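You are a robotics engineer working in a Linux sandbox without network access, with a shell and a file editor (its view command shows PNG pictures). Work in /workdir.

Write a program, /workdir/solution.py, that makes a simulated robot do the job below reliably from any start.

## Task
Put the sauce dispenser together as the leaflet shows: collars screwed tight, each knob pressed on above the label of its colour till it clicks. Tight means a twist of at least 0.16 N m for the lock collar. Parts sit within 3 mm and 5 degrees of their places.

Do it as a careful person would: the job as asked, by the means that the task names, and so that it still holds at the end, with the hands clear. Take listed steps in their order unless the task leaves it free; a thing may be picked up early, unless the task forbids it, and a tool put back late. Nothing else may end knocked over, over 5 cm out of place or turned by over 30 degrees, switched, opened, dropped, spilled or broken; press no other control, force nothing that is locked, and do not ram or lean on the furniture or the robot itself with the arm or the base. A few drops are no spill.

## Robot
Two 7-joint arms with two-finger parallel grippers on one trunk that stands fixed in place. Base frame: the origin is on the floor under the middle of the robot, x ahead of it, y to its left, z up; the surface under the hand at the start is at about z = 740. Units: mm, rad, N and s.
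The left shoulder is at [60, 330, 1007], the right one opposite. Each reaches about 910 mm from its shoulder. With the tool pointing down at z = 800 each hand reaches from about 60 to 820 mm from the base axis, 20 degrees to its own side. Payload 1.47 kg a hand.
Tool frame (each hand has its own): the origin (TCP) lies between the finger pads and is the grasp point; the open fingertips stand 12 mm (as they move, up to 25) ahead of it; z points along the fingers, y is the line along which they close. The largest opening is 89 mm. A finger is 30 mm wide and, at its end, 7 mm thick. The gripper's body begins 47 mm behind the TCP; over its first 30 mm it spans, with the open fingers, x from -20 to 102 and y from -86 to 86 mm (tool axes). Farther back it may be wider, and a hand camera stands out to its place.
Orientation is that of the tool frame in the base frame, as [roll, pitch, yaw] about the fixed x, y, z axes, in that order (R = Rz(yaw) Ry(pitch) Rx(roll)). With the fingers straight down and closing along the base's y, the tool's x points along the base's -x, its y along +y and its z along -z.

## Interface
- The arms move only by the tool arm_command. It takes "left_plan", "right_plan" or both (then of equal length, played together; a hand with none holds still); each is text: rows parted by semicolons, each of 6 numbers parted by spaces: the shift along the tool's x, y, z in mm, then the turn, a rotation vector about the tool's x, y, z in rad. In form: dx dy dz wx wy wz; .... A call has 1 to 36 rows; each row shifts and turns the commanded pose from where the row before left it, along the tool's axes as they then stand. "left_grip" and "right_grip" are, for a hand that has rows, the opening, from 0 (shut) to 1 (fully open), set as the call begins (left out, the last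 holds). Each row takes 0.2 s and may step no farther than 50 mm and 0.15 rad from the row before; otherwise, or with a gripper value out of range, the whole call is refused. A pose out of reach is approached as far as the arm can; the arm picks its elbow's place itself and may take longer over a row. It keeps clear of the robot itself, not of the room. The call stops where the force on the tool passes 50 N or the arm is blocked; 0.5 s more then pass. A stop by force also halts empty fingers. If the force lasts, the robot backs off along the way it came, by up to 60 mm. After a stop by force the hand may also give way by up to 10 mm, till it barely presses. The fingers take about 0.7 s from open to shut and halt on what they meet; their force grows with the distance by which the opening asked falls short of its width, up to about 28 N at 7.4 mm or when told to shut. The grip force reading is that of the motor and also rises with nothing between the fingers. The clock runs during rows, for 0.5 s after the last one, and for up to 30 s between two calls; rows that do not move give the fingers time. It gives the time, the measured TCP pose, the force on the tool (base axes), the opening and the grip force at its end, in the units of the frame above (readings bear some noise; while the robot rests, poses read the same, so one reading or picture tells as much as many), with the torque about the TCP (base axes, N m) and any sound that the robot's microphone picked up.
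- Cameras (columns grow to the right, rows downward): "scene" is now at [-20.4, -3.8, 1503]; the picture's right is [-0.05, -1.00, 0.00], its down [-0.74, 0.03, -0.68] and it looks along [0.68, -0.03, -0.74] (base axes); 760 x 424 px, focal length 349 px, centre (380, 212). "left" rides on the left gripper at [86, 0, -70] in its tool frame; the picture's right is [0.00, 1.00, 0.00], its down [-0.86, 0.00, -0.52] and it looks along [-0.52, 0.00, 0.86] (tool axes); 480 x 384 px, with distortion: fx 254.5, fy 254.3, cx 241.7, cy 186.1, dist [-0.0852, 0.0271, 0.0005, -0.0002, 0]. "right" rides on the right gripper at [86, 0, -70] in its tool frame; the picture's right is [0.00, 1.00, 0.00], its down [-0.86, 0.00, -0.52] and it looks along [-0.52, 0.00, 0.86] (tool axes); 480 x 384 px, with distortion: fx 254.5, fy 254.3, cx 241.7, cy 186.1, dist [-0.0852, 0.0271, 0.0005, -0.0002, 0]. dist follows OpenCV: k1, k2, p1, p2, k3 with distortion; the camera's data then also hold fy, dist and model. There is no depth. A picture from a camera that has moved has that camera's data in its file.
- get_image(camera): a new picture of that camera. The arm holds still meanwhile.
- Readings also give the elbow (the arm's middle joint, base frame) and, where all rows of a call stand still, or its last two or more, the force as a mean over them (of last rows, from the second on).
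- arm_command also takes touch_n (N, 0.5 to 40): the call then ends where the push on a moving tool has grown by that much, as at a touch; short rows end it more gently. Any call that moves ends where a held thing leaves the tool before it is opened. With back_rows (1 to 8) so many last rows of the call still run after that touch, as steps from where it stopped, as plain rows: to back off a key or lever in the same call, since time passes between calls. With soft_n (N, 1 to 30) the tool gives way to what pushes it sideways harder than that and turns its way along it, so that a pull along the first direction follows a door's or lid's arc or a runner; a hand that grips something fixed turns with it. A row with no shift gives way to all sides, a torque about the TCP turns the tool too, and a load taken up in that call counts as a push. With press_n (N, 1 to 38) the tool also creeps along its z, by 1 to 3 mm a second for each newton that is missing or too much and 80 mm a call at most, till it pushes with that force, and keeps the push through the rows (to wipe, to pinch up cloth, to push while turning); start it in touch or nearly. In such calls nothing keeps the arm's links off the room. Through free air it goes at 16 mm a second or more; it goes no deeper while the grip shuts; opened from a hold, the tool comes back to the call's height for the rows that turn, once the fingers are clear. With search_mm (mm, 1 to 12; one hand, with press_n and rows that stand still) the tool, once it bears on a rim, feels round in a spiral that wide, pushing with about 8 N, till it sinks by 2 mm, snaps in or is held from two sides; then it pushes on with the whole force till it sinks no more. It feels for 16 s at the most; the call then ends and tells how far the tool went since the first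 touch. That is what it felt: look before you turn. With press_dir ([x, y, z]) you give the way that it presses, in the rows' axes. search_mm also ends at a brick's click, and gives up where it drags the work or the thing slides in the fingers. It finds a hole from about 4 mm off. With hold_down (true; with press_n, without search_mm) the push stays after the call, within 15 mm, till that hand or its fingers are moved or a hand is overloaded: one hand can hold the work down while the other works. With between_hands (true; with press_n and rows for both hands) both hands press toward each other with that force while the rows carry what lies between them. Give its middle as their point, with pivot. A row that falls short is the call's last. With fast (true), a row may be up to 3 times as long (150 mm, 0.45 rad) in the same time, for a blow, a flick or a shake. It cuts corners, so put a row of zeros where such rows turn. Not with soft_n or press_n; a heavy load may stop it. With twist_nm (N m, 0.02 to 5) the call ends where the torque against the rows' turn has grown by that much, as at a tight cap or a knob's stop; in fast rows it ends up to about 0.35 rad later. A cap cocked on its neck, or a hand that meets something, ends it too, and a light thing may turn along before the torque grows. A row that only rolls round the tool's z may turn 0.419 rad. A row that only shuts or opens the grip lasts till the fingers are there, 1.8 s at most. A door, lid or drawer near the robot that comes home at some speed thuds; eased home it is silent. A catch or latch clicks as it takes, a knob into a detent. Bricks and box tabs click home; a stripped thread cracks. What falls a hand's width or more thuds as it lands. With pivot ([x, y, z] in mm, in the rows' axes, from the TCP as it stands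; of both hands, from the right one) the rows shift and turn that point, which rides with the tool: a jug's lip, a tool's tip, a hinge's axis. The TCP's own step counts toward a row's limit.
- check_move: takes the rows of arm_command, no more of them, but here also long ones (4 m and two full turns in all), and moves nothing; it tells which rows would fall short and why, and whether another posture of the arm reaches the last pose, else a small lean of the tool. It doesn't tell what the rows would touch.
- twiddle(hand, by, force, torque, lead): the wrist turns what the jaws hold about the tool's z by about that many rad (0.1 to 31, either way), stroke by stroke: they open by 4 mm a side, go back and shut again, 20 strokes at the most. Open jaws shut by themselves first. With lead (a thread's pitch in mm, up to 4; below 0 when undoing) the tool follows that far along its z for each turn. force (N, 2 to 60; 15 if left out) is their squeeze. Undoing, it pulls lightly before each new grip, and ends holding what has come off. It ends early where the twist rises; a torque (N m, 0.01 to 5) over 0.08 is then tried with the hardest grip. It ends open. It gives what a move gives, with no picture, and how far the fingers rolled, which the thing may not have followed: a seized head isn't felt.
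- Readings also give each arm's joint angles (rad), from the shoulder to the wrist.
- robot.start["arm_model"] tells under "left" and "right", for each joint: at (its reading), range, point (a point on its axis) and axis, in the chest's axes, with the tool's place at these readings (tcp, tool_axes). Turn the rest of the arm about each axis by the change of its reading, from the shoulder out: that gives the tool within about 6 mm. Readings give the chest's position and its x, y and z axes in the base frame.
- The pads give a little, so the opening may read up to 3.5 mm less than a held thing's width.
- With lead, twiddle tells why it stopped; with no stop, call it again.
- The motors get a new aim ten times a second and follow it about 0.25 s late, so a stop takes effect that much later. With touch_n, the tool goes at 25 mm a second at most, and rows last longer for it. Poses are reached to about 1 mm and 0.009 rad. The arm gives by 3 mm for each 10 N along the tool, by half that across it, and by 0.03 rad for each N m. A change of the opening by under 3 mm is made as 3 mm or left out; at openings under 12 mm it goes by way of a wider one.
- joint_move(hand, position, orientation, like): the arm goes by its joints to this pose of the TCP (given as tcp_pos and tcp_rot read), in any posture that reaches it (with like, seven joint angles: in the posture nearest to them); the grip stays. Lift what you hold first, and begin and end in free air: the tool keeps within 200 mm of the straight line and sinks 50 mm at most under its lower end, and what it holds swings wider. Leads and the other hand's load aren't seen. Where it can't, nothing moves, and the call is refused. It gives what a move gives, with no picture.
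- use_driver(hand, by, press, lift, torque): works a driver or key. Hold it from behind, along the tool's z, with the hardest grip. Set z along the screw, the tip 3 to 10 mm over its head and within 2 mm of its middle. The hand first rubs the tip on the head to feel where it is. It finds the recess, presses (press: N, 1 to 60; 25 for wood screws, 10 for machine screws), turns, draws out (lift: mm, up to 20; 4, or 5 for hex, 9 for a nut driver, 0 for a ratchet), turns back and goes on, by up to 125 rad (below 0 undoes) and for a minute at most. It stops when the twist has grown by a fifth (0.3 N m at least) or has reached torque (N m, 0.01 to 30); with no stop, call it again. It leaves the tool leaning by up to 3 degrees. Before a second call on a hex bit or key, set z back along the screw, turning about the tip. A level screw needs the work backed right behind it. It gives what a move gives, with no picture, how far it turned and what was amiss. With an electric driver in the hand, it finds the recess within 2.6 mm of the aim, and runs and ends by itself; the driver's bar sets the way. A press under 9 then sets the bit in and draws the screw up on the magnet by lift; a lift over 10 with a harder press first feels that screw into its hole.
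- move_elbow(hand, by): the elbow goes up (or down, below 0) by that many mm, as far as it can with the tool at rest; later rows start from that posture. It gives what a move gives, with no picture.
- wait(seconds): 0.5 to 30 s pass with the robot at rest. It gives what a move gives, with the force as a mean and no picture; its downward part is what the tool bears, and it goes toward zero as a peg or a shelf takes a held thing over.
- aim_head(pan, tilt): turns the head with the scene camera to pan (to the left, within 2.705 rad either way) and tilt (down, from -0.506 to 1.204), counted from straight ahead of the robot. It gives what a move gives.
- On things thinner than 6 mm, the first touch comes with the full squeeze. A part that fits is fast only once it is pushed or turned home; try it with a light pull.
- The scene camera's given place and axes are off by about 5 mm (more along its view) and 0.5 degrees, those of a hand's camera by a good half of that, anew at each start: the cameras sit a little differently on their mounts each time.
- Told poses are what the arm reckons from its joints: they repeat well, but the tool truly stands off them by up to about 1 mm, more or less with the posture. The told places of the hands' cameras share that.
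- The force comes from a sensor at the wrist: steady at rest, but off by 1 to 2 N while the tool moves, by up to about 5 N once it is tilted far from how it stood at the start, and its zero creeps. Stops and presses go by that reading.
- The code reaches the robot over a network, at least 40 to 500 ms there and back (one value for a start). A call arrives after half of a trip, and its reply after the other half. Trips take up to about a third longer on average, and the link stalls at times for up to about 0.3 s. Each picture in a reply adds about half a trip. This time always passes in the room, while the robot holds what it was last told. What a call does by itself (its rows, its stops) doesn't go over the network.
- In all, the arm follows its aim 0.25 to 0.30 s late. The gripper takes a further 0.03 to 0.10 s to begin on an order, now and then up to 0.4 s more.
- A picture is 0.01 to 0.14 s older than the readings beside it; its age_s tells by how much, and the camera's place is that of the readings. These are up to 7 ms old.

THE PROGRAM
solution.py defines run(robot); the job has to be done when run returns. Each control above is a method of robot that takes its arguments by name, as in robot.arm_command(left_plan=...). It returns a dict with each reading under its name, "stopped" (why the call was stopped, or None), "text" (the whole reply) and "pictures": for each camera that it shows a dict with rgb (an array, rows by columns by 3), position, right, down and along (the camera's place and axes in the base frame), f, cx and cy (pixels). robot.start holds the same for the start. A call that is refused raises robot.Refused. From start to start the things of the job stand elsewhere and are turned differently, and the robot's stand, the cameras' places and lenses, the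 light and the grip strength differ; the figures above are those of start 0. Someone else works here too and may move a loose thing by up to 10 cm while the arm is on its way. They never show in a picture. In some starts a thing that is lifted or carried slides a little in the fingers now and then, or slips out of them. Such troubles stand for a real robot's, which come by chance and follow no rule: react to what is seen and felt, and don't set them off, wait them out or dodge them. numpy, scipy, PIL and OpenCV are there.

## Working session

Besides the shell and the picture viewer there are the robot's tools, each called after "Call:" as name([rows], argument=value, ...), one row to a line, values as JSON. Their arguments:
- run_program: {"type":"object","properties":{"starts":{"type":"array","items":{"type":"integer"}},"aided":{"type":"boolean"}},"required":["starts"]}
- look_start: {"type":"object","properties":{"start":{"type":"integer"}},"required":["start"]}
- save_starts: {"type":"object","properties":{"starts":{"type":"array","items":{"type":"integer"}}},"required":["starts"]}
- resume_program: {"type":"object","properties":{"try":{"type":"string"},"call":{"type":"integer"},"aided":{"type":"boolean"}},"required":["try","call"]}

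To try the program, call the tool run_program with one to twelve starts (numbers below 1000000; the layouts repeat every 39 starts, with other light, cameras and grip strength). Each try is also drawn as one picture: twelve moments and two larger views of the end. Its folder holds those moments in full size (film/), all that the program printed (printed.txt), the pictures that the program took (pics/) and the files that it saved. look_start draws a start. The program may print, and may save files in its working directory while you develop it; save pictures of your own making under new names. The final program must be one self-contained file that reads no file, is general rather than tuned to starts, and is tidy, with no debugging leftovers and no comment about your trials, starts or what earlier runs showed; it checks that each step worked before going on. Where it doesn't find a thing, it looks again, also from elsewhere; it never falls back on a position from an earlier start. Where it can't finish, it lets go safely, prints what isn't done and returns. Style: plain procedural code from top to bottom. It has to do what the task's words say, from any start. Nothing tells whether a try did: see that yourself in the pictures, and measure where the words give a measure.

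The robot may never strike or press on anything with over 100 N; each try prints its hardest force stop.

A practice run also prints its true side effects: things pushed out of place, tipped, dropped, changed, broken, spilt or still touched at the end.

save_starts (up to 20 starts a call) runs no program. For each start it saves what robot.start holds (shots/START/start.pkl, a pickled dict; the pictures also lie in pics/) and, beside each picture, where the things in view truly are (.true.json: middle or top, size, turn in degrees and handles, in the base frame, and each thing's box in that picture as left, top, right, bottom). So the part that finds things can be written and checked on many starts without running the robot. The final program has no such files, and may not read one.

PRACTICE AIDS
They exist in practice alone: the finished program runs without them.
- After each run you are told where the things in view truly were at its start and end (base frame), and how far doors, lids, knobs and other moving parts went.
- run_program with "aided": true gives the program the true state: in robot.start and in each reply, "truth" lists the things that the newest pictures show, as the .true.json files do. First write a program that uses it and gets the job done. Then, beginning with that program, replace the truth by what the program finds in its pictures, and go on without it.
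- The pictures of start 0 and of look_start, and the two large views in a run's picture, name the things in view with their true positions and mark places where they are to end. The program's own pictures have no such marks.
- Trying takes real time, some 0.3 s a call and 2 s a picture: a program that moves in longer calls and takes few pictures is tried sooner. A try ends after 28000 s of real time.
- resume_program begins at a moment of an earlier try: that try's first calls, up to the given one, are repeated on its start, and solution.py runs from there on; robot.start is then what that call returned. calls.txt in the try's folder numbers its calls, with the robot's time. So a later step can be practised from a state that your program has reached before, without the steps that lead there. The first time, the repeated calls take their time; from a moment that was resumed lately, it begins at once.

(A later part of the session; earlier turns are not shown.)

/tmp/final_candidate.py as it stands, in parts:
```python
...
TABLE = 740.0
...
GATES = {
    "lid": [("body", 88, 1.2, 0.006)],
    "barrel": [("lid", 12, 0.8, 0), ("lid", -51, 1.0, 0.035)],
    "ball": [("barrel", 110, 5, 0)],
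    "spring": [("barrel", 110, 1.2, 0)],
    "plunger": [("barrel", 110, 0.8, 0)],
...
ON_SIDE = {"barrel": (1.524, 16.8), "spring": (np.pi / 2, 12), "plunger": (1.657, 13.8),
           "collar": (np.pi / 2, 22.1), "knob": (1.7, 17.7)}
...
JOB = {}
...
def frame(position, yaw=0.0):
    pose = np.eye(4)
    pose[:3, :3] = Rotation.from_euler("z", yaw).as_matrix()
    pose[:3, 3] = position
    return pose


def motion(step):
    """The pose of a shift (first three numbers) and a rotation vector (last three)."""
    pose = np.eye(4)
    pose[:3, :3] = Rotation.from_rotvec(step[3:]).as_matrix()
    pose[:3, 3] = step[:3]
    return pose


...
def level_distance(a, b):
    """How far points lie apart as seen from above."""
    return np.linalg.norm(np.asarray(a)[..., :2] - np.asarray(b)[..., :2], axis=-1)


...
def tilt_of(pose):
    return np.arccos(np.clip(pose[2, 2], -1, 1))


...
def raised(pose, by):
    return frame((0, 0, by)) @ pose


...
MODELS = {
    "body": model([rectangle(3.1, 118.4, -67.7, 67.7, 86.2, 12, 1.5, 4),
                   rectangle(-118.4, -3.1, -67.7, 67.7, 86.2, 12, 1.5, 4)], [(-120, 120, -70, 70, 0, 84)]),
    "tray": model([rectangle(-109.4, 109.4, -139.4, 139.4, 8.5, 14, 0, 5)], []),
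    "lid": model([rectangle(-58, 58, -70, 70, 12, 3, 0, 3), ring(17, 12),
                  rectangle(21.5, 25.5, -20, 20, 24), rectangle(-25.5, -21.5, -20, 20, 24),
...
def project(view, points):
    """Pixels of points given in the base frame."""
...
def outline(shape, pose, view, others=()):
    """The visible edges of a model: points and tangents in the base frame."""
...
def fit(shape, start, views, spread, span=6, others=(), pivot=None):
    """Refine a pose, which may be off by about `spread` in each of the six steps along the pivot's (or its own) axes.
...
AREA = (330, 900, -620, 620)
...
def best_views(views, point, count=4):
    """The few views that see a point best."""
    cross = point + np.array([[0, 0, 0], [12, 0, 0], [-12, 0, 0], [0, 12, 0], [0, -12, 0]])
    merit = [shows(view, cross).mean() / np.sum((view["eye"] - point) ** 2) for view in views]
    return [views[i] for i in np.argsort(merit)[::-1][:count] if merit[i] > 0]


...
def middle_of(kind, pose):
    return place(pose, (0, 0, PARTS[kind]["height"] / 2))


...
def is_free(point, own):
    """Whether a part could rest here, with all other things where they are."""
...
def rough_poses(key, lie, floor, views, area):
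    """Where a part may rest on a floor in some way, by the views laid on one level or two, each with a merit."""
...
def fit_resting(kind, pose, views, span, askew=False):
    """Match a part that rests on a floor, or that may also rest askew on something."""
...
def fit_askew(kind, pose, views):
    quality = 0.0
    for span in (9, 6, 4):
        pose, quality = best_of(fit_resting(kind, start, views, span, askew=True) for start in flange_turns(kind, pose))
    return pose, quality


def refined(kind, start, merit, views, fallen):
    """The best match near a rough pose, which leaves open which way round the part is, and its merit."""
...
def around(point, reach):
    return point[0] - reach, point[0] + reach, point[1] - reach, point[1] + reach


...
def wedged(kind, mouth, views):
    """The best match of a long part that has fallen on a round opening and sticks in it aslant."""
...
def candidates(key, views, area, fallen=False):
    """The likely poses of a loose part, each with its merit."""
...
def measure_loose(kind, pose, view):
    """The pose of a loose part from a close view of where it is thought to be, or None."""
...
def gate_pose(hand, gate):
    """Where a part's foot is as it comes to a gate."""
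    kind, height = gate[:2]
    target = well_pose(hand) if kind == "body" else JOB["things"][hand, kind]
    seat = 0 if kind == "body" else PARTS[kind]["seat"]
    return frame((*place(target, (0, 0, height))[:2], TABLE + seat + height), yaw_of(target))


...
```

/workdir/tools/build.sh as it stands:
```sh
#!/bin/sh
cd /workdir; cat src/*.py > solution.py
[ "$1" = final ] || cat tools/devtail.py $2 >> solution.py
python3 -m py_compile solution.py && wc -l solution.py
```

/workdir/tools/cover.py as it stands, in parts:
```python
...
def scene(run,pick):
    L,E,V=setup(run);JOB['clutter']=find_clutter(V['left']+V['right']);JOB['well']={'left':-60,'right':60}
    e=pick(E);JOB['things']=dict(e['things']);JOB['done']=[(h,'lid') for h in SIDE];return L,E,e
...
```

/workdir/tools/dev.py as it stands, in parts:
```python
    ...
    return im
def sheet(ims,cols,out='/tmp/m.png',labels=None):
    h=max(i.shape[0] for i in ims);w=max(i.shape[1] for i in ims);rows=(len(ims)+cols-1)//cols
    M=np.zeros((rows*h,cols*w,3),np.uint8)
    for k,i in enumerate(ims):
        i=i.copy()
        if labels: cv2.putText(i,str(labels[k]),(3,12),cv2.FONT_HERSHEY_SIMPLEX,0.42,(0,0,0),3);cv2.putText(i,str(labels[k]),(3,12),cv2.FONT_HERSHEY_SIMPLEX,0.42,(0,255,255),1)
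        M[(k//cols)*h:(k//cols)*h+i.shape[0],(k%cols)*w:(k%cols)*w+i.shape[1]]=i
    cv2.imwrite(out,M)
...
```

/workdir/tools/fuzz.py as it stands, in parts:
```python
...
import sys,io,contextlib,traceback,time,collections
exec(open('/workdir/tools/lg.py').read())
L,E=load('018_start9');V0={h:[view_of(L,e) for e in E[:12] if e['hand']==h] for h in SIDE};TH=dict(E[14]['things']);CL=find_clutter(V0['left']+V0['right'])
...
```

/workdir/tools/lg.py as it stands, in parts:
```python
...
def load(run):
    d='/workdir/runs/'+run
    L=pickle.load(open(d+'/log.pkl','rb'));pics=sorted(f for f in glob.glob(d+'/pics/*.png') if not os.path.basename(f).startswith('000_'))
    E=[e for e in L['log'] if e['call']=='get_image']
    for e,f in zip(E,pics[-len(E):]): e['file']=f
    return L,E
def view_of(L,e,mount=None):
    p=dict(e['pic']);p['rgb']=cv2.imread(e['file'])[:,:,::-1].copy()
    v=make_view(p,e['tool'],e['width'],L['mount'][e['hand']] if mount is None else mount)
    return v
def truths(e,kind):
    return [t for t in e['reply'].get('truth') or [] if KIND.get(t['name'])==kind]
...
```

```bash
cd /workdir; cat tools/devtail.py tools/drops.py tools/lg.py; sed -n 1,80p tools/cover.py; for s in 151 157 152; do echo == $s; tail -25 runs/032_start$s/log.txt | cut -c1-220; done
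```

```text
# ======== development logging (not part of the final program)
import pickle as _pk, traceback as _tb, time as _tm
_LOG=[];_LINES=[];_TRUTH=[None]
_KIND={'sauce dispenser':'body','spout lid':'lid','pump barrel':'barrel','valve ball':'ball','pump spring':'spring','pump plunger':'plunger','lock collar':'collar','red pump knob':'knob','yellow pump knob':'knob'}
def _say(*a):
    _LINES.append('%6.1f #%d '%(JOB['reading']['t'],_N[0])+' '.join(str(x) for x in a))
_N=[0]
def _r(v,n=1): return np.round(np.asarray(v,float),n).tolist()
class _Robot:
    def __init__(s,r): s.r=r;s.start=r.start;s.Refused=r.Refused
    def __getattr__(s,name):
        def f(**kw):
            out=getattr(s.r,name)(**kw);_N[0]+=1
            e={'n':_N[0],'call':name,'args':kw,'reply':{k:v for k,v in out.items() if k not in('pictures','text')}}
            if name=='get_image':
                h=kw['camera'];e['pic']={k:v for k,v in out['pictures'][h].items() if k!='rgb'};e['tool']=tool_of(h);e['width']=reading(h,'width');e['hand']=h;e['stage']=list(_STAGE)
                e['held']=dict(JOB['held'][h]) if h in JOB['held'] else None;e['things']=dict(JOB['things']);_TRUTH[0]=out.get('truth')
            if name=='check_move' and 'every row' not in out['text']: _say('CHECK',out['text'][:200])
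            if out.get('stopped') and 'as much as was asked' not in out['stopped']: _say('STOP',out['stopped'][:160])
            if out.get('heard'): _say('HEARD',out['heard'])
            if 'search_mm' in kw: _say('SPIRAL',out['text'][:300])
            _LOG.append(e);return out
        return f
_STAGE=[]
def _err(kind,pose):
    best=None
    for t in _TRUTH[0] or []:
        if _KIND.get(t['name'])==kind:
            y=np.radians(t.get('yaw',0));c=np.array(t['centre'],float)
            mine=place(pose,{'lid':(0,-14,32.5),'body':(0,0,44)}.get(kind,(0,0,PARTS.get(kind,{}).get('height',0)/2)))
            d=mine-c
            if best is None or np.linalg.norm(d)<best[0]: best=(np.linalg.norm(d),'err %s yaw %.1f tilt %.1f/%s'%(_r(d),np.degrees(wrap(yaw_of(pose)-y,np.pi/2 if kind=='barrel' else 2*np.pi)) if kind in('lid','body','barrel') else 0,np.degrees(np.arccos(np.clip(pose[2,2],-1,1))),t.get('tilt')))
    return best[1] if best else ''
def _wrap(name,after=None):
    f=globals()[name]
    def g(*a,**k):
        _STAGE.append((name,)+tuple(x for x in a if isinstance(x,str)))
        try: out=f(*a,**k)
        except Trouble as t:
            if not hasattr(t,'said'): t.said=1;_say('TROUBLE in',_STAGE[-1],t)
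            raise
        finally: _STAGE.pop()
        if after: after(out,*a)
        return out
    globals()[name]=g
def _h(h): return 'F %s T %s w %s'%(_r(reading(h,'wrist_force')),_r(reading(h,'torque'),2),reading(h,'width'))
_Q=[0]
_fit0=fit
def fit(*a,**k):
    pose,q=_fit0(*a,**k);_Q[0]=q
    return pose,q
_wrap('plan_grasp',lambda o,h,k:_say('GRASP',h,k,*([_r(pose_numbers(h,o[1]),2),'tw %.2f open %.0f cost %.0f'%(twist_of(h,o[1]),o[2],o[0])] if o else ['none'])))
_wrap('feel_down',lambda o,h,*a:_say('  feel','touched' if o else 'free','foot %s'%_r(held_pose(h)[:3,3]) if h in JOB['held'] else 'z %.1f'%tool_of(h)[2,3],_h(h)))
_wrap('plan_slide',lambda o:_say('SLIDE',o))
_wrap('plan_set_down',lambda o,h:_say('SETDOWN',h,_r(pose_numbers(h,o[0]),2),o[1]))
_wrap('measure_loose',lambda o,k,p,v:_say('  loose',k,'q %.2f'%_Q[0],*([_r(middle_of(k,o)),_err(k,o)] if o is not None else ['none'])))
_wrap('measure_held',lambda o,h,v,s:_say('  held',JOB['held'][h]['kind'],'q %.2f'%_Q[0],_err(JOB['held'][h]['kind'],held_pose(h))))
_wrap('measure_seated',lambda o,h,k,*a:_say('  seated',k,'q %.2f'%o[1],_r(o[0][:3,3]),_err(k,o[0])) if _STAGE[-1][0] not in('bore_contrast','seen_at_well') else _SQ.append(o[1]))
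_SQ=[]
def _seen(o,h,k,v):
    if k not in('ball','spring'): _say('  seen',k,len(v),'q %.2f'%max(_SQ),*([_r(o[:3,3]),_err(k,o)] if o is not None else ['none']))
    _SQ.clear()
_wrap('seen_at_well',_seen)
_wrap('measure_body',lambda o,h:_say('  body q %.2f'%_Q[0],_err('body',JOB['things']['','body'])))
_wrap('bore_contrast',lambda o,h,k,v:_say('  bore',k,'%.3f'%o))
_wrap('screw_collar',lambda o,h:_say('  screwed %.2f'%JOB['turned']))
_wrap('tighten',lambda o,h:_say('  tighten',o,_h(h)))
_wrap('check_seat',lambda o,h,k:_say('  check_seat',h,k,o))
_wrap('search_for',lambda o,k:_say('SEARCHED',k,o,*([_r(middle_of(k[1],JOB['things'][k])),_err(k[1],JOB['things'][k])] if o else [])))
_wrap('inspect',lambda o,k,s,v:_say('  inspect',k,_r(s),o is not None))
_wrap('find_everything',lambda o,v:_say('FOUND',o,'missing',[(h,k) for h in SIDE for k in STEPS if (h,k) not in JOB['things']]))
_wrap('take_posture',lambda o,h,*a:_say('POSTURE',h,bool(o),_r(reading(h,'joint angles'),2)) if _N[0]>3 else 0)
_wrap('install',lambda o,h,k:_say('DONE' if o else 'FAILED',h,k))
for _n in ('measure_target','pick_up','insert','press_knob','look_into_well','look_at_well','make_fast','find_labels','slide_body','let_go','set_down','pass_gate','approach','measure_from_above'): _wrap(_n)
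_run0=run
def run(robot):
    t0=_tm.time()
    try: _run0(_Robot(robot))
    except Exception: _LINES.append(_tb.format_exc());print("CRASH",_tb.format_exc().splitlines()[-1])
    finally:
        open('log.txt','w').write('\n'.join(_LINES));_pk.dump({'log':_LOG,'mount':JOB['mount']},open('log.pkl','wb'))
        print('done %d of 14, %d calls, sim %.0f s, real %.0f s'%(len(JOB['done']),_N[0],JOB['reading']['t'],_tm.time()-t0))

# ---- dev only: open the gripper on the way to test the recovery
_DROPS={}
_approach1=approach
def approach(hand,kind):
    if not _DROPS:
        _DROPS['rng']=rng=np.random.default_rng(int(abs(JOB['robot'].start['left_tcp_pos'][0])*10+abs(JOB['robot'].start['right_tcp_pos'][1])*1000))
        for k in rng.choice(STEPS,3,replace=False,p=np.array([1.5,1.5,1,1,1.3,1,1])/8.3): _DROPS[str(rng.choice(list(SIDE))),str(k)]=1.15*rng.uniform()**1.4
        _say('PLANNED',{k:round(v,2) for k,v in _DROPS.items() if k!='rng'})
    share=_DROPS.pop((hand,kind),None)
    if share is not None:
        gate=GATES[kind][0];make_way(hand)
        rows=rows_through(hand,stops_to(hand,tool_over(hand,gate,plan_insertion(hand,kind),35 if gate[0]=='plunger' else 24)),36)
        n=max(1,int(min(share,1)*len(rows)));play(hand,rows[:n])
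        _say('DROP',hand,kind,'%.2f'%share,_r(held_pose(hand)[:3,3]))
        command('arm_command',**{hand+'_plan':'0 0 0 0 0 0',hand+'_grip':(PARTS[kind]['width']+14)/88.9})
        command('wait',seconds=0.5)
        raise Trouble("the %s slipped out of the fingers" % part_leaves(hand)[1])
    return _approach1(hand,kind)
exec(open('/workdir/tools/dev.py').read())
import os
def load(run):
    d='/workdir/runs/'+run
    L=pickle.load(open(d+'/log.pkl','rb'));pics=sorted(f for f in glob.glob(d+'/pics/*.png') if not os.path.basename(f).startswith('000_'))
    E=[e for e in L['log'] if e['call']=='get_image']
    for e,f in zip(E,pics[-len(E):]): e['file']=f
    return L,E
def view_of(L,e,mount=None):
    p=dict(e['pic']);p['rgb']=cv2.imread(e['file'])[:,:,::-1].copy()
    v=make_view(p,e['tool'],e['width'],L['mount'][e['hand']] if mount is None else mount)
    return v
def truths(e,kind):
    return [t for t in e['reply'].get('truth') or [] if KIND.get(t['name'])==kind]
def nearest_truth(e,kind,p):
    T=truths(e,kind);return min(T,key=lambda t:np.linalg.norm(np.array(t['centre'][:2])-p[:2])) if T else None
def calls(run,a,b,hand):
    L,E=load(run)
    for e in L['log']:
        if a<=e['n']<=b and hand+'_tcp_pos' in e['reply']:
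            r=e['reply'];A=e['args'];pl=A.get(hand+'_plan','');rows=[list(map(float,x.split())) for x in pl.split(';')] if pl else []
            print(e['n'],'%.1f'%r['t'],len(rows),np.sum(rows,0) if rows else e['call'],{k:round(v,2) if isinstance(v,float) else v for k,v in A.items() if 'plan' not in k},np.array(r[hand+'_tcp_pos']),'%.3f'%r[hand+'_tcp_rot'][2],'F',np.array(r[hand+'_wrist_force']),'T%.2f'%r[hand+'_torque'][2],'w',r[hand+'_width'],(r.get('stopped') or '')[:30],r.get('heard') or '')
"""how many fallen parts can be gripped: real cases and random ones"""
exec(open('/workdir/tools/alllay.py').read().split("if __name__")[0])
import time
def scene(run,pick):
    L,E,V=setup(run);JOB['clutter']=find_clutter(V['left']+V['right']);JOB['well']={'left':-60,'right':60}
    e=pick(E);JOB['things']=dict(e['things']);JOB['done']=[(h,'lid') for h in SIDE];return L,E,e
def tryit(key):
    for h in (key[0],OTHER[key[0]]):
        g=plan_grasp(h,key)
        if g is not None: return h,g[1:]+g[:1]
    return None,None
def real():
  for s,key in ((64,('right','barrel')),(65,('left','barrel')),(68,('left','barrel')),(66,('left','plunger'))):
    scene('026_start%d'%s,lambda E:[e for e in E if e['stage'] and e['stage'][-1][0]=='measure_from_above' and e['n']<=484][-1])
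    t=time.time();h,g=tryit(key)
    print(s,h,g and (pose_numbers(h,g[0]),g[1],g[2],'gap %.1f'%gap_to(obstacles(skip=[key]),place(g[0],hand_points(g[1])))),'%.0fs'%(time.time()-t),flush=True)
def random_cases(kind,runs,n,seed=0):
    rng=np.random.default_rng(seed)
    for run in runs:
      for hand in SIDE:
        key=hand,kind
        L,E,V=setup(run);CL=find_clutter(V['left']+V['right'])
        S=[e for e in E if key in e['things'] and e['stage'] and e['stage'][0]==('install',hand,kind)]
        if not S: continue
        JOB.update(clutter=CL,well={'left':-60,'right':60},things=dict(S[0]['things']),done=[(h,'lid') for h in SIDE])
        a=JOB['things'].pop(key)[:3,3];k=0
        for _ in range(300):
            c=a+np.r_[rng.normal(size=2)*55,0];f=floor_under(c)
            if f>TABLE+10: continue
            pose=frame(c*(1,1,0))@resting(kind,ON_SIDE[kind],f,rng.uniform(-3.14,3.14)) if kind in ON_SIDE else frame((c[0],c[1],f))
            Q=box_points((-24,24,-24,24,0,110),3);P=place(pose,Q[distance_to(hull_of(kind),Q)<0.3])
            if min(gap_to([o for o in obstacles() if o[0] is not HULLS['tray']],P),clutter_gaps(P).min())<=0: continue
            pose=raised(pose,max(0,-gap_to([o for o in obstacles() if o[0] is HULLS['tray']],P))*2)
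            JOB['things'][key]=pose;yield run,key,pose
            JOB['things'].pop(key,None);k+=1
            if k==n: break
if __name__=='__main__':
    if sys.argv[1]=='real': real()
    else:
        for kind in sys.argv[1:]:
            res=[];t=time.time()
            for run,key,pose in random_cases(kind,layouts()[::3],2):
                h,g=tryit(key);res.append(h is not None)
                if h is None: print('  none',run,key,middle_of(kind,pose),'body gap %.0f'%gap_to([(HULLS['body'],JOB['things']['','body'])],place(pose,part_points(kind))),'dist %.0f'%np.linalg.norm((middle_of(kind,pose)-shoulder(key[0]))[:2]),flush=True)
            print(kind,sum(res),len(res),'%.0fs'%(time.time()-t),flush=True)
== 151
 157.3 #107   feel free z 859.1 F [-0.2, -0.1, -0.3] T [0.01, -0.04, -0.01] w 50.0
 163.9 #112   held barrel q 0.31 err [-0.2, -0.9, 0.5] yaw -0.3 tilt 0.2/0
 163.9 #112   seated lid q 0.76 [638.6, -102.3, 820.4] err [-0.0, 0.8, -1.2] yaw -0.1 tilt 0.1/0
 169.2 #115   feel free foot [638.2, -102.8, 824.5] F [-0.4, 0.0, -0.6] T [-0.01, -0.07, 0.0] w 32.5
 171.8 #116   feel free foot [638.3, -102.5, 777.5] F [-0.3, 0.4, -0.8] T [-0.07, -0.05, 0.0] w 32.5
 171.8 #117   held barrel q 0.16 err [-0.6, -0.2, 0.5] yaw -0.6 tilt 0.2/0
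 171.8 #117   seated lid q 0.73 [638.7, -102.3, 820.5] err [0.0, -0.1, -1.0] yaw -0.1 tilt 0.1/0
 179.0 #122   feel free foot [638.4, -102.5, 762.1] F [0.1, 0.1, -0.6] T [-0.01, 0.0, -0.01] w 32.5
 181.3 #123   feel touched foot [639.1, -102.4, 757.5] F [-0.2, 0.1, -0.3] T [0.0, -0.1, -0.02] w 32.5
 187.5 #128   seen barrel 1 q 0.67 [641.9, -100.2, 755.2] err [1.4, 1.5, -1.8] yaw 0.1 tilt 0.6/0
 189.6 #131   seen barrel 2 q 0.69 [641.5, -100.3, 757.7] err [0.7, 1.2, 0.7] yaw -0.3 tilt 1.0/0
 189.6 #131   seated barrel q 0.72 [639.9, -101.2, 757.0] err [-0.1, 0.7, -0.0] yaw -0.2 tilt 0.0/0
 189.6 #131   check_seat right barrel True
 189.6 #131 DONE right barrel
 193.9 #134 GRASP left ('left', 'barrel') [710.62, 104.56, 858.97, -0.87, -0.0, -0.0] tw -0.54 open 50 cost 1
 197.9 #137   loose barrel q 0.69 [709.8, 104.9, 799.0] err [-0.2, -0.1, -0.0] yaw -0.1 tilt 0.0/0
 201.6 #139   feel free z 858.0 F [0.2, 0.1, -0.1] T [-0.01, 0.04, 0.01] w 50.0
 208.7 #142 DROP left barrel 0.87 [541.3, -100.8, 863.0]
 208.7 #143 HEARD thud
 211.7 #144 TROUBLE in ('insert', 'left', 'barrel') the barrel slipped out of the fingers
 278.8 #169   inspect ('left', 'barrel') [656.3, -102.8, 872.3] False
 310.6 #172   inspect ('left', 'barrel') [699.0, -201.6, 759.3] False
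 420.8 #204 SEARCHED ('left', 'barrel') False
 420.8 #204 FAILED left barrel
 457.4 #207 POSTURE left True [0.22, 0.2, -0.55, 1.56, 0.11, 1.41, -0.34]
== 157
 517.9 #334   seen plunger 1 q 0.81 [581.3, 6.8, 826.8] err [0.1, -0.7, 0.3] yaw 0.0 tilt 1.1/0
 529.5 #339 POSTURE left True [0.21, 0.2, -0.54, 1.56, 0.1, 1.41, -0.34]
 534.2 #342   seen plunger 2 q 0.80 [581.0, 6.4, 829.2] err [-0.4, -0.5, 2.7] yaw 0.0 tilt 0.8/0
 534.2 #342   seated barrel q 0.73 [582.2, 5.3, 757.7] err [1.0, -1.3, 0.7] yaw -0.4 tilt 0.5/0
 534.2 #342   seated plunger q 0.82 [581.3, 6.8, 827.3] err [-0.2, -0.2, 0.8] yaw 0.0 tilt 0.6/0
 534.2 #342   check_seat left plunger True
 534.2 #342 DONE left plunger
 539.5 #345 GRASP right ('right', 'plunger') [635.86, -214.69, 831.35, 0.2, 0.0, -0.0] tw 0.00 open 29 cost 0
 543.1 #348   loose plunger q 0.55 [634.7, -214.7, 792.0] err [-0.3, 0.3, 1.0] yaw 0.0 tilt 0.0/0
 547.5 #350   feel free z 831.4 F [0.5, -0.6, 0.3] T [0.07, 0.05, -0.01] w 29.3
 551.9 #353 DROP right plunger 0.23 [634.6, -214.3, 820.4]
 554.4 #355 TROUBLE in ('insert', 'right', 'plunger') the plunger slipped out of the fingers
 624.6 #380   loose plunger q 0.33 [641.0, 156.8, 791.5] err [59.0, 149.8, -82.5] yaw 0.0 tilt 0.0/0
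 624.6 #380   inspect ('right', 'plunger') [639.8, 158.8, 791.4] True
 624.6 #380 SEARCHED ('right', 'plunger') True [641.0, 156.8, 791.5] err [59.0, 149.8, -82.5] yaw 0.0 tilt 0.0/0
 624.6 #381 GRASP right ('right', 'plunger') [636.19, 152.78, 829.71, 0.7, 0.24, -0.29] tw -0.00 open 29 cost 15
 639.5 #384   loose plunger q 0.29 none
 642.5 #387   loose plunger q 0.31 none
 642.5 #387 TROUBLE in ('measure_from_above',) the plunger is not where it was
 713.3 #412   inspect ('right', 'plunger') [624.4, -176.5, 750.0] False
 732.7 #415   inspect ('right', 'plunger') [639.9, 158.2, 791.4] False
 814.7 #436   inspect ('right', 'plunger') [624.4, -176.5, 750.0] False
 891.4 #453   inspect ('right', 'plunger') [622.6, -176.0, 750.8] False
 891.4 #453 SEARCHED ('right', 'plunger') False
 891.4 #453 FAILED right plunger
== 152
  65.2 #40 GRASP left ('left', 'lid') [716.98, 368.64, 794.55, -0.0, 0.0, 0.0] tw -0.06 open 29 cost 0
  68.5 #43   loose lid q 0.80 [775.9, 368.2, 776.1] err [0.9, 0.2, -0.9] yaw -0.0 tilt 0.0/0
  72.8 #45   feel free z 793.5 F [0.1, 0.1, 0.4] T [-0.01, 0.01, 0.0] w 28.4
  75.6 #47 PLANNED {('right', 'spring'): 0.54, ('right', 'lid'): 0.75, ('left', 'barrel'): 0.0}
  81.6 #50   held lid q 0.74 err [-0.4, -1.1, 0.7] yaw 0.0 tilt 0.2/0
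  83.2 #53   held lid q 0.74 err [0.4, -0.3, -0.9] yaw 0.1 tilt 0.2/0
  83.2 #53   seated body q 0.84 [608.2, 95.5, 739.2] err [-0.8, 0.5, -0.8] yaw -0.0 tilt 0.0/0
  89.7 #58   feel free foot [667.8, 95.1, 821.5] F [0.1, 0.1, -2.0] T [0.08, 0.02, -0.01] w 11.9
  91.2 #59   feel touched foot [668.0, 95.2, 820.6] F [0.0, -0.4, -1.7] T [0.16, 0.0, 0.0] w 11.9
  98.5 #64   seen lid 1 q 0.83 [668.5, 95.4, 820.3] err [0.5, -0.4, -1.3] yaw 0.2 tilt 0.3/0
 101.5 #67   seen lid 2 q 0.81 [668.6, 95.6, 820.4] err [0.5, -0.5, -1.1] yaw 0.2 tilt 0.1/0
 101.5 #67   seated lid q 0.81 [668.6, 95.7, 820.4] err [0.6, -0.4, -1.1] yaw 0.2 tilt 0.0/0
 101.5 #67   check_seat left lid True
 101.5 #67 DONE left lid
 109.3 #72   body q 0.82 err [0.8, -0.2, -0.9] yaw 0.1 tilt 0.0/0
 109.3 #73 GRASP right ('right', 'lid') [716.89, -228.54, 794.13, 0.0, -0.0, 0.0] tw -0.15 open 29 cost 0
 114.1 #76   loose lid q 0.80 [775.5, -228.8, 776.1] err [0.5, -0.7, -0.9] yaw -0.1 tilt 0.0/0
 118.9 #78   feel free z 794.6 F [0.2, 0.2, 0.0] T [-0.04, 0.02, -0.01] w 28.7
 126.9 #81 DROP right lid 0.75 [598.9, 34.6, 938.1]
 126.9 #82 HEARD thud
 129.0 #83 TROUBLE in ('insert', 'right', 'lid') the lid slipped out of the fingers
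 194.4 #108   inspect ('right', 'lid') [605.6, 204.2, 791.1] False
 220.4 #111   inspect ('right', 'lid') [648.4, 267.8, 776.4] False
 330.1 #143 SEARCHED ('right', 'lid') False
 330.1 #143 FAILED right lid
```

```bash
cd /workdir; cat > /tmp/mont.py <<'EOF'
import sys;A=sys.argv[1:];sys.argv=['x']
exec(open('/workdir/tools/lg.py').read())
def mont(run,ns,out,cols=3):
    L,E=load(run);ims=[]
    for n in ns:
        e=min(E,key=lambda e:abs(e['n']-n));im=cv2.imread(e['file']);cv2.putText(im,'%s #%d'%(run,e['n']),(5,20),0,0.6,(0,0,255),2);ims.append(im)
    return ims
ims=[]
for a in A:
    run,ns=a.split(':');ims+=mont(run,[int(x) for x in ns.split(',')],None)
while len(ims)%3: ims.append(np.zeros_like(ims[0]))
cv2.imwrite('/tmp/m.png',np.vstack([np.hstack(ims[i:i+3]) for i in range(0,len(ims),3)]))
EOF
python3 /tmp/mont.py 032_start157:412,436,453 032_start152:87,90,95; for s in 155 148 146 153; do echo == $s; grep -n "DROP\|TROUBLE\|inspect\|SEARCHED\|GRASP\|FAILED" runs/032_start$s/log.txt | tail -22 | cut -c1-200; done
```

```text
== 155
36: 200.2 #117   inspect ('right', 'barrel') [710.7, -214.7, 800.0] True
37: 200.2 #117 SEARCHED ('right', 'barrel') True [709.8, -215.2, 798.9] err [-0.2, -0.2, -0.1] yaw 0.2 tilt 0.0/0
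38: 200.2 #118 GRASP right ('right', 'barrel') [709.81, -215.25, 858.4, 0.71, 0.0, -0.0] tw 0.54 open 50 cost 1
54: 255.8 #148 GRASP left ('left', 'barrel') [710.12, 154.98, 859.58, -0.8, 0.0, 0.0] tw -0.54 open 50 cost 1
70: 294.8 #180 GRASP left ('left', 'ball') [535.51, 382.86, 768.61, -2.41, 0.13, -0.15] tw -2.52 open 33 cost 19
82: 333.0 #201 GRASP right ('right', 'ball') [508.12, -384.36, 775.1, 1.5, -0.38, 0.03] tw 1.62 open 25 cost 74
95: 367.6 #223 GRASP right ('right', 'spring') [588.31, -204.75, 791.18, 0.23, 0.0, 0.0] tw 0.00 open 41 cost 0
108: 401.2 #248 GRASP left ('left', 'spring') [565.17, 149.52, 791.04, -0.34, -0.0, 0.0] tw -0.00 open 41 cost 0
111: 410.4 #256 DROP left spring 0.02 [565.2, 149.6, 795.0]
112: 412.5 #258 TROUBLE in ('insert', 'left', 'spring') the spring slipped out of the fingers
114: 451.6 #283   inspect ('left', 'spring') [565.4, 149.8, 764.5] True
115: 451.6 #283 SEARCHED ('left', 'spring') True [565.7, 149.7, 764.1] err [0.7, -0.3, 0.1] yaw 0.0 tilt 0.0/0
117: 455.8 #287 GRASP left ('left', 'spring') [565.58, 149.74, 791.03, -0.34, 0.0, 0.0] tw -0.00 open 41 cost 0
129: 481.1 #309 GRASP left ('left', 'plunger') [635.03, 155.15, 831.66, -0.3, 0.0, -0.0] tw 0.00 open 29 cost 0
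142: 520.2 #336 GRASP right ('right', 'plunger') [638.53, -167.01, 825.99, -1.51, 0.2, 0.01] tw -1.79 open 29 cost 27
145: 539.3 #344 DROP right plunger 0.86 [636.2, -52.0, 906.4]
146: 541.4 #346 TROUBLE in ('insert', 'right', 'plunger') the plunger slipped out of the fingers
150: 593.8 #379   inspect ('right', 'plunger') [626.9, -30.7, 906.0] False
151: 669.8 #400   inspect ('right', 'plunger') [626.9, -30.7, 906.0] False
152: 739.2 #417   inspect ('right', 'plunger') [626.9, -30.7, 906.0] False
153: 739.2 #417 SEARCHED ('right', 'plunger') False
154: 739.2 #417 FAILED right plunger
== 148
85: 377.0 #234 GRASP left ('left', 'ball') [649.46, 151.03, 770.96, -2.99, 0.0, 0.0] tw -2.69 open 33 cost 48
88: 396.5 #242 TROUBLE in ('pick_up',) the hand met something on its way to the ball
89: 404.1 #245 GRASP left ('left', 'ball') [650.06, 151.06, 770.91, -2.99, 0.0, 0.0] tw -2.69 open 33 cost 132
92: 421.6 #252 TROUBLE in ('pick_up',) the jaws did not close on the ball
95: 469.9 #282   inspect ('left', 'ball') [565.3, 195.7, 754.0] True
96: 469.9 #282 SEARCHED ('left', 'ball') True [566.1, 194.9, 754.2] err [-91.9, 42.9, 2.2] yaw 0.0 tilt 0.0/108
97: 469.9 #283 GRASP left ('left', 'ball') [568.1, 188.94, 773.9, 1.9, 0.36, 0.12] tw 2.17 open 33 cost 27
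100: 490.1 #291 TROUBLE in ('pick_up',) the jaws did not close on the ball
102: 529.3 #316   inspect ('left', 'ball') [569.6, -246.3, 754.0] True
103: 529.3 #316 SEARCHED ('left', 'ball') True [571.5, -246.5, 754.2] err [80.5, 29.5, 6.2] yaw 0.0 tilt 0.0/0
104: 529.3 #317 GRASP left ('left', 'ball') [566.6, -242.61, 773.91, -0.67, -0.23, -0.3] tw 0.18 open 33 cost 313
105: 543.0 #320 GRASP right ('left', 'ball') [574.03, -250.36, 776.73, 2.14, 0.46, 0.3] tw 1.99 open 33 cost 136
109: 556.0 #327 TROUBLE in ('pick_up',) the ball slipped out of the fingers
112: 605.9 #359   inspect ('left', 'ball') [660.0, 152.0, 752.0] True
113: 605.9 #359 SEARCHED ('left', 'ball') True [659.1, 152.2, 752.0] err [1.1, 0.2, 0.0] yaw 0.0 tilt 0.0/107
114: 605.9 #360 GRASP left ('left', 'ball') [650.42, 154.77, 770.98, -0.29, 0.0, -0.0] tw 0.00 open 33 cost 197
117: 619.3 #367 TROUBLE in ('pick_up',) the jaws did not close on the ball
119: 656.2 #392   inspect ('left', 'ball') [565.3, 195.7, 754.0] True
120: 656.2 #392 SEARCHED ('left', 'ball') True [565.8, 195.6, 754.2] err [-92.2, 43.6, 2.2] yaw 0.0 tilt 0.0/107
121: 656.2 #393 GRASP left ('left', 'ball') [564.86, 193.74, 777.24, -2.06, -0.34, 0.18] tw -1.80 open 33 cost 42
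124: 677.5 #401 TROUBLE in ('pick_up',) the jaws did not close on the ball
125: 677.5 #401 FAILED left ball
== 146
87: 295.4 #202 GRASP right ('right', 'ball') none
88: 295.4 #202 GRASP left ('right', 'ball') none
89: 295.4 #202 TROUBLE in ('pick_up',) there is no room to grip the ball
91: 331.7 #227   inspect ('right', 'ball') [565.2, 94.8, 754.0] True
92: 331.7 #227 SEARCHED ('right', 'ball') True [565.2, 94.8, 754.2] err [24.2, 213.8, -18.8] yaw 0.0 tilt 0.0/2
93: 331.7 #228 GRASP right ('right', 'ball') [565.22, 94.8, 773.11, 1.6, -0.0, -0.0] tw 0.90 open 25 cost 6
96: 343.8 #236 TROUBLE in ('pick_up',) the jaws did not close on the ball
98: 382.0 #261   inspect ('right', 'ball') [567.9, -339.2, 754.0] True
99: 382.0 #261 SEARCHED ('right', 'ball') True [568.3, -338.7, 754.2] err [27.3, -219.7, -18.8] yaw 0.0 tilt 0.0/2
100: 382.0 #262 GRASP right ('right', 'ball') [573.66, -342.01, 773.9, -0.56, 0.2, 0.32] tw -0.53 open 25 cost 38
104: 411.9 #275 TROUBLE in ('pick_up',) the jaws did not close on the ball
106: 448.3 #300   inspect ('right', 'ball') [808.0, -268.0, 752.0] False
108: 452.6 #303   inspect ('right', 'ball') [538.0, -472.0, 752.0] False
110: 456.7 #306   inspect ('right', 'ball') [540.0, -264.0, 752.0] False
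111: 487.9 #325   inspect ('right', 'ball') [774.0, 568.0, 748.0] False
113: 494.0 #328   inspect ('right', 'ball') [536.0, 228.0, 752.0] False
114: 504.2 #333   inspect ('right', 'ball') [454.0, 568.0, 748.0] False
116: 532.7 #350   inspect ('right', 'ball') [804.0, 20.0, 752.0] False
118: 538.4 #353   inspect ('right', 'ball') [806.0, -476.0, 752.0] False
120: 544.3 #356   inspect ('right', 'ball') [536.0, 18.0, 752.0] False
121: 544.3 #356 SEARCHED ('right', 'ball') False
122: 544.3 #356 FAILED right ball
== 153
159: 870.9 #412   inspect ('right', 'plunger') [861.0, -97.1, 854.1] False
160: 886.0 #415   inspect ('right', 'plunger') [515.8, 36.6, 872.0] False
162: 903.9 #418   inspect ('right', 'plunger') [547.2, -92.3, 749.9] True
163: 903.9 #418 SEARCHED ('right', 'plunger') True [547.7, -92.5, 750.0] err [0.7, 0.5, -0.0] yaw 0.0 tilt 94.9/95
165: 917.8 #421 GRASP right ('right', 'plunger') none
166: 917.8 #421 GRASP left ('right', 'plunger') none
167: 917.8 #421 TROUBLE in ('pick_up',) there is no room to grip the plunger
168: 992.3 #446   inspect ('right', 'plunger') [499.7, 157.8, 878.6] False
169:1006.7 #449   inspect ('right', 'plunger') [484.6, 246.1, 789.4] False
170:1020.8 #452   inspect ('right', 'plunger') [515.8, 37.1, 871.0] False
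171:1100.5 #473   inspect ('right', 'plunger') [515.8, 37.1, 871.0] False
173:1119.4 #476   inspect ('right', 'plunger') [547.7, -91.5, 749.5] True
174:1119.4 #476 SEARCHED ('right', 'plunger') True [546.7, -92.9, 749.6] err [-0.3, 0.1, -0.4] yaw 0.0 tilt 94.9/95
176:1134.0 #479 GRASP right ('right', 'plunger') none
177:1134.0 #479 GRASP left ('right', 'plunger') none
178:1134.0 #479 TROUBLE in ('pick_up',) there is no room to grip the plunger
180:1213.9 #506   inspect ('right', 'plunger') [778.4, 155.6, 754.1] True
181:1213.9 #506 SEARCHED ('right', 'plunger') True [788.1, 172.7, 759.5] err [149.1, 162.7, -114.5] yaw 0.0 tilt 112.0/0
183:1226.4 #509 GRASP right ('right', 'plunger') none
184:1226.4 #510 GRASP left ('right', 'plunger') [793.48, 174.27, 785.59, 0.01, 0.01, -0.65] tw 0.22 open 29 cost 153
186:1240.9 #517 TROUBLE in ('pick_up',) the jaws did not close on the plunger
187:1240.9 #517 FAILED right plunger
```

View /tmp/m.png

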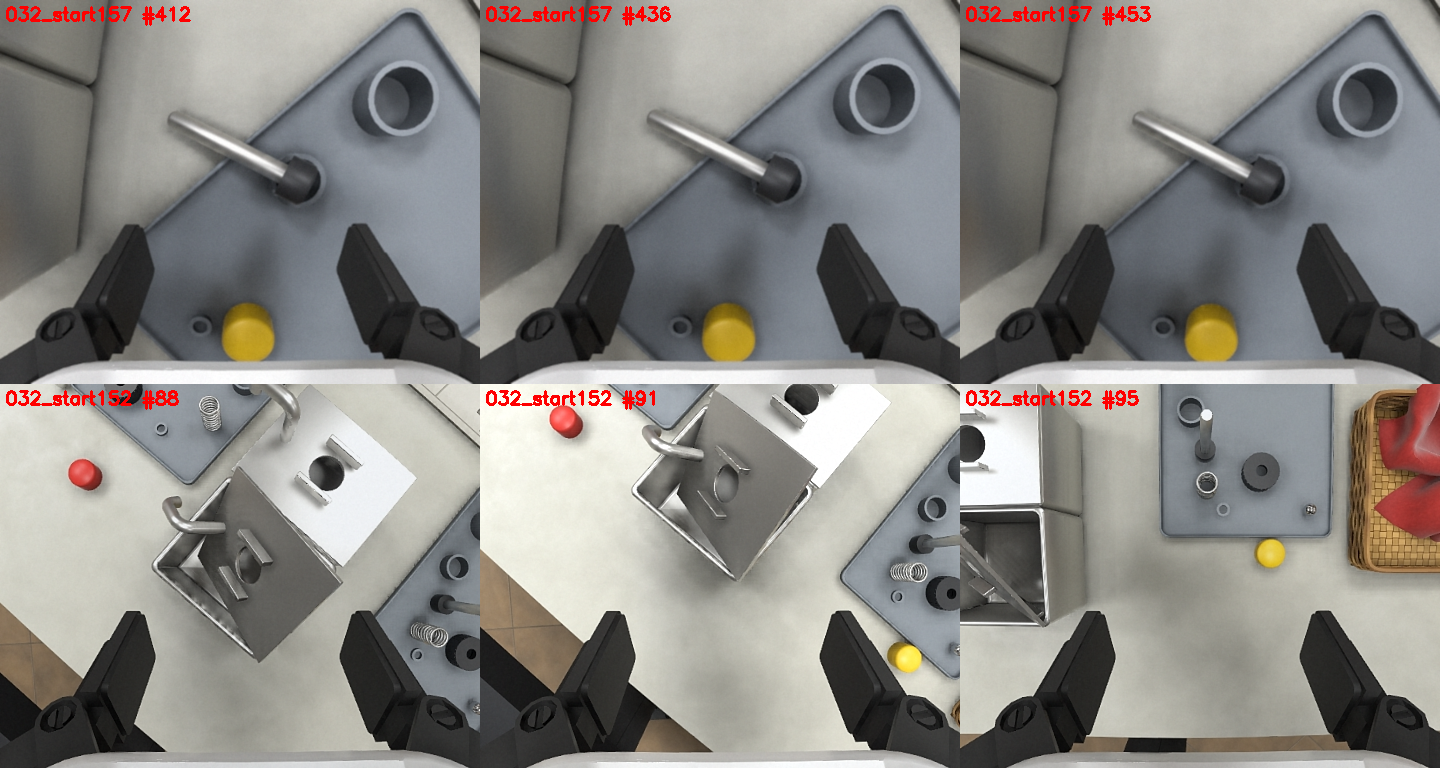

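```bash
cd /workdir; tools/build.sh final; cat > /tmp/t1.py <<'EOF'
import sys;sys.argv=['x'];exec(open('tools/cover.py').read().split("if __name__=='__main__':\n    if")[0])
def replay(run,key,n0,n,spot):
    L,E,e=scene(run,lambda E:[e for e in E if e['n']==n][0])
    JOB['colour']={'left':'red','right':'yellow'};JOB['sought']={key:[]}
    views=[view_of(L,x) for x in E if n0<x['n']<n and x['stage'][-1][0] in('search_for','look_at_well')];view=view_of(L,e)
    spot=np.array(spot);kind=key[1]
    print(run,n,len(views),[ (t['centre'],t.get('tilt'),t.get('yaw')) for t in truths(e,kind)])
    found=candidates(key,views+[view],around(spot,110),fallen=True)
    for p,m in found:
        q=measure_loose(kind,p,view)
        f=fit_resting(kind,p,[view],10)
        print('  ',middle_of(kind,p),'tilt %.0f'%np.degrees(tilt_of(p)),'%.2f'%m,'d %.0f'%level_distance(middle_of(kind,p),spot),q is not None,'%.2f'%f[1])
    return views,view,found
replay('032_start157',('right','plunger'),387,412,(624.4,-176.5,750))
replay('032_start155',('right','plunger'),346,379,(626.9,-30.7,906))
replay('032_start157',('right','plunger'),355,380,(639.8,158.8,791.4))
EOF
python3 /tmp/t1.py; python3 /tmp/mont.py 032_start155:379,400 032_start157:380
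```

```text
2067 solution.py
032_start157 412 8 [([582.0, 7.0, 874.0], 0, -99.0), ([618.0, -177.0, 756.0], 102, 172.0)]
032_start155 379 9 [([515.0, -51.0, 874.0], 0, -120.0), ([627.0, -30.0, 904.0], 24, -99.0)]
032_start157 380 8 [([582.0, 7.0, 874.0], 0, -99.0), ([618.0, -177.0, 756.0], 102, 172.0)]
   [639.77 158.63 791.51] tilt 0 0.35 d 0 True 0.33
```

View /tmp/m.png

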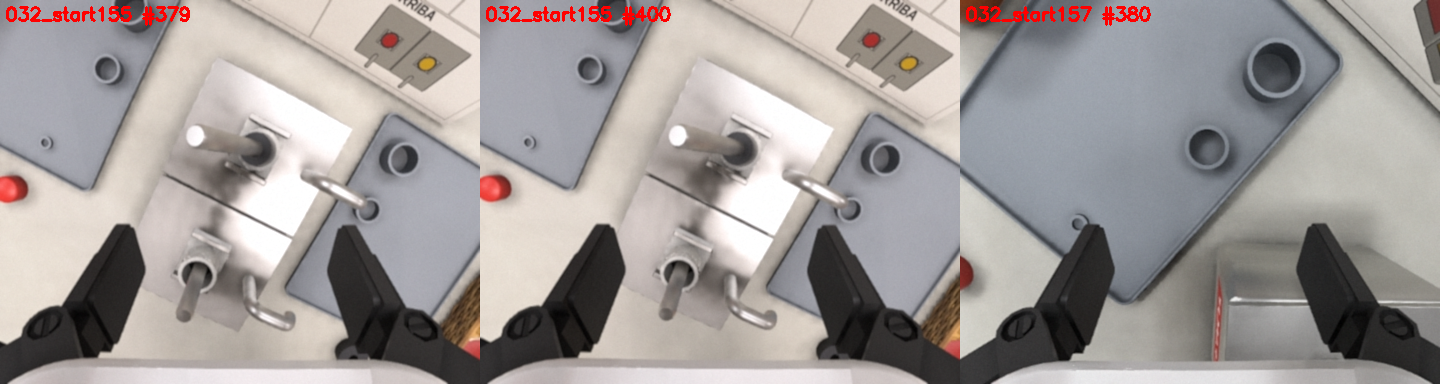

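```bash
cd /workdir; cat > /tmp/t2.py <<'EOF'
import sys;sys.argv=['x'];exec(open('tools/cover.py').read().split("if __name__=='__main__':\n    if")[0])
def prep(run,key,n0,n):
    L,E,e=scene(run,lambda E:[e for e in E if e['n']==n][0])
    JOB['colour']={'left':'red','right':'yellow'};JOB['sought']={key:[]}
    views=[view_of(L,x) for x in E if n0<x['n']<n and x['stage'][-1][0] in('search_for','look_at_well')];return views,view_of(L,e)
key=('right','plunger');kind='plunger'
def show(tag,p,m): print(tag,middle_of(kind,p) if p is not None else None,'tilt %.0f'%np.degrees(tilt_of(p)) if p is not None else '','%.2f'%m)
views,view=prep('032_start157',key,387,412)
for vs,area in ((views,AREA),(views+[view],around((624.4,-176.5),110))):
    R=rough_poses(key,ON_SIDE[kind],TABLE+2,vs,area)[:7]
    for p,m in R:
        show('rough',p,m);q=refined(kind,p,m,vs,True);show('    ref',*q);print('    free',is_free(middle_of(kind,q[0]),key))
    for p,m in candidates(key,vs,area,True): show('cand',p,m);print('   loose',fit_resting(kind,p,[view],10)[1])
    print()
views,view=prep('032_start155',key,346,379)
mouth=gate_pose('right',GATES[kind][0])[:3,3];print(mouth)
for vs in (views,views+[view]):
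    p,m=wedged(kind,mouth,vs);show('wedged',p,m);print(np.linalg.norm(p[:3,3]-mouth),[fit(MODELS['stem'],p,[v],[.1,.1,.1,0,0,0])[1] for v in best_views(vs,mouth+(0,0,47),3)],fit_resting(kind,p,[view],10)[1])
EOF
python3 /tmp/t2.py
```

```text
rough [ 622.   -176.    749.71] tilt 95 0.42
    ref [ 624.38 -176.54  750.  ] tilt 95 0.33
    free True
rough [ 566.   -178.    753.71] tilt 95 0.28
    ref [ 564.89 -177.64  753.63] tilt 95 0.26
    free True
rough [490.   156.   753.71] tilt 95 0.28
    ref [489.21 156.9  753.63] tilt 95 0.24
    free True
rough [716.   110.   749.71] tilt 95 0.28
    ref [718.   111.57 750.17] tilt 95 0.27
    free True
rough [ 444.   -478.    749.71] tilt 95 0.27
    ref [ 441.56 -479.24  749.83] tilt 95 0.29
    free True
rough [534.   116.   749.71] tilt 95 0.27
    ref [536.52 116.26 749.95] tilt 95 0.28
    free True
rough [ 748.   -222.    753.71] tilt 95 0.25
    ref [ 750.3  -222.25  754.33] tilt 95 0.25
    free True
cand [639.91 158.17 791.4 ] tilt 0 0.37
   loose 0.0
cand [ 624.38 -176.54  750.  ] tilt 95 0.33
   loose 0.2909756888005168

rough [ 620.4  -176.5   749.71] tilt 95 0.41
    ref [ 618.19 -175.83  750.06] tilt 95 0.32
    free True
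rough [ 566.4  -178.5   753.71] tilt 95 0.29
    ref [ 565.   -177.61  753.54] tilt 95 0.26
    free True
rough [ 678.4  -232.5   753.71] tilt 95 0.23
    ref [ 675.82 -231.71  753.65] tilt 95 0.19
    free True
rough [ 650.4  -176.5   753.71] tilt 95 0.22
    ref [ 649.66 -177.87  753.69] tilt 95 0.20
    free True
rough [ 676.4  -176.5   753.71] tilt 95 0.22
    ref [ 674.71 -176.68  753.56] tilt 95 0.21
    free True
rough [ 612.4  -216.5   753.71] tilt 95 0.21
    ref [ 615.43 -217.55  753.72] tilt 95 0.18
    free True
rough [ 600.4  -140.5   749.71] tilt 95 0.21
    ref [ 601.51 -141.55  749.7 ] tilt 95 0.17
    free True
Traceback (most recent call last):
  File "/tmp/t2.py", line 15, in <module>
    views,view=prep('032_start155',key,346,379)
               ~~~~^^^^^^^^^^^^^^^^^^^^^^^^^^^^
  File "/tmp/t2.py", line 3, in prep
    L,E,e=scene(run,lambda E:[e for e in E if e['n']==n][0])
          ~~~~~^^^^^^^^^^^^^^^^^^^^^^^^^^^^^^^^^^^^^^^^^^^^^
  File "<string>", line 5, in scene
  File "<string>", line 14, in setup
TypeError: 'list' object is not callable
```

```bash
cd /workdir; cat > /tmp/t2.py <<'EOF'
import sys;sys.argv=['x'];exec(open('tools/cover.py').read().split("if __name__=='__main__':\n    if")[0])
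def prep(run,key,n0,n):
    L,E,e=scene(run,lambda E:[e for e in E if e['n']==n][0])
    JOB['colour']={'left':'red','right':'yellow'};JOB['sought']={key:[]}
    views=[view_of(L,x) for x in E if n0<x['n']<n and x['stage'][-1][0] in('search_for','look_at_well')];return views,view_of(L,e)
key=('right','plunger');kind='plunger'
def show(tag,p,m): print(tag,middle_of(kind,p) if p is not None else None,'tilt %.0f'%np.degrees(tilt_of(p)) if p is not None else '','%.2f'%m)
def main():
    views,view=prep('032_start157',key,387,412)
    vs=views+[view]
    p0=rough_poses(key,ON_SIDE[kind],TABLE+2,vs,around((624.4,-176.5),110))[0][0];near=best_views(vs,middle_of(kind,p0))
    show('p0',p0,0);print(p0[:3,2])
    show('rest',*fit_resting(kind,p0,near,4));show('askew',*fit_askew(kind,p0,near))
    for dz in (0,5,10):
      for dt in (-0.15,0,0.15):
        p=raised(p0@frame((0,0,47.5))@motion([0,0,0,0,dt,0])@frame((0,0,-47.5)),dz)
        show('askew %d %.2f'%(dz,dt),*fit_askew(kind,p,near))
    views,view=prep('032_start155',key,346,379)
    mouth=gate_pose('right',GATES[kind][0])[:3,3];print(mouth)
    for vs in (views,views+[view]):
        p,m=wedged(kind,mouth,vs);show('wedged',p,m);print(np.linalg.norm(p[:3,3]-mouth),[fit(MODELS['stem'],p,[v],[.1,.1,.1,0,0,0])[1] for v in best_views(vs,mouth+(0,0,47),3)],fit_resting(kind,p,[view],10)[1])
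main()
EOF
python3 /tmp/t2.py
```

```text
p0 [ 620.4  -176.5   749.71] tilt 95 0.00
[-0.38  0.92 -0.09]
rest [ 618.19 -175.83  750.06] tilt 95 0.24
askew [ 618.95 -176.72  754.23] tilt 95 0.26
askew 0 -0.15 [ 618.97 -176.82  753.86] tilt 94 0.25
askew 0 0.00 [ 618.95 -176.72  754.23] tilt 95 0.26
askew 0 0.15 [ 618.38 -174.76  749.45] tilt 102 0.25
askew 5 -0.15 [ 617.85 -173.85  764.08] tilt 91 0.28
askew 5 0.00 [ 618.95 -176.71  754.2 ] tilt 95 0.26
askew 5 0.15 [ 618.76 -176.03  757.33] tilt 101 0.27
askew 10 -0.15 [ 617.7  -173.63  765.27] tilt 90 0.28
askew 10 0.00 [ 617.84 -173.8   764.08] tilt 91 0.28
askew 10 0.15 [ 618.76 -176.02  757.29] tilt 101 0.26
[632.31 -46.41 867.  ]
wedged [626.8  -30.64 906.13] tilt 24 0.71
5.066865740496466 [0.6301707279760456, 0.780324375271104, 0.7762731161707914] 0.6047919669641733
wedged [625.88 -26.73 913.51] tilt 24 0.43
3.435313788432462 [0.4237443620181743, 0.3519757249574164, 0.6542470388762481] 0.4992996983497095
```

```bash
cd /workdir; cat > /tmp/t3.py <<'EOF'
exec(open('/tmp/t2.py').read().split('def main')[0])
def main():
    views,view=prep('032_start157',key,387,412)
    vs=views+[view]
    p0=rough_poses(key,ON_SIDE[kind],TABLE+2,vs,around((624.4,-176.5),110))[0][0];near=best_views(vs,middle_of(kind,p0))
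    p=raised(p0@frame((0,0,47.5))@motion([0,0,0,0,.15,0])@frame((0,0,-47.5)),5)
    p,q=fit_askew(kind,p,near);ims=[]
    for v in near[:3]:
        print(fit(MODELS[kind],p,[v],[.1,.1,.1,0,0,0])[1])
        c=project(v,middle_of(kind,p)[None])[0];S=4;x0,y0=int(c[0])-60,int(c[1])-60
        im=cv2.warpAffine(v['rgb'][:,:,::-1].copy(),np.float32([[S,0,-x0*S+S/2-.5],[0,S,-y0*S+S/2-.5]]),(480,480),flags=cv2.INTER_CUBIC)
        for u in project(v,outline(MODELS[kind],p,v)[0]): cv2.circle(im,(int((u[0]-x0)*S+S/2),int((u[1]-y0)*S+S/2)),1,(0,0,255),-1)
        ims.append(im)
    cv2.imwrite('/tmp/m.png',np.hstack(ims))
main()
EOF
python3 /tmp/t3.py
```

```text
0.3993009647304217
0.21030448937133697
0.165550807013126
```

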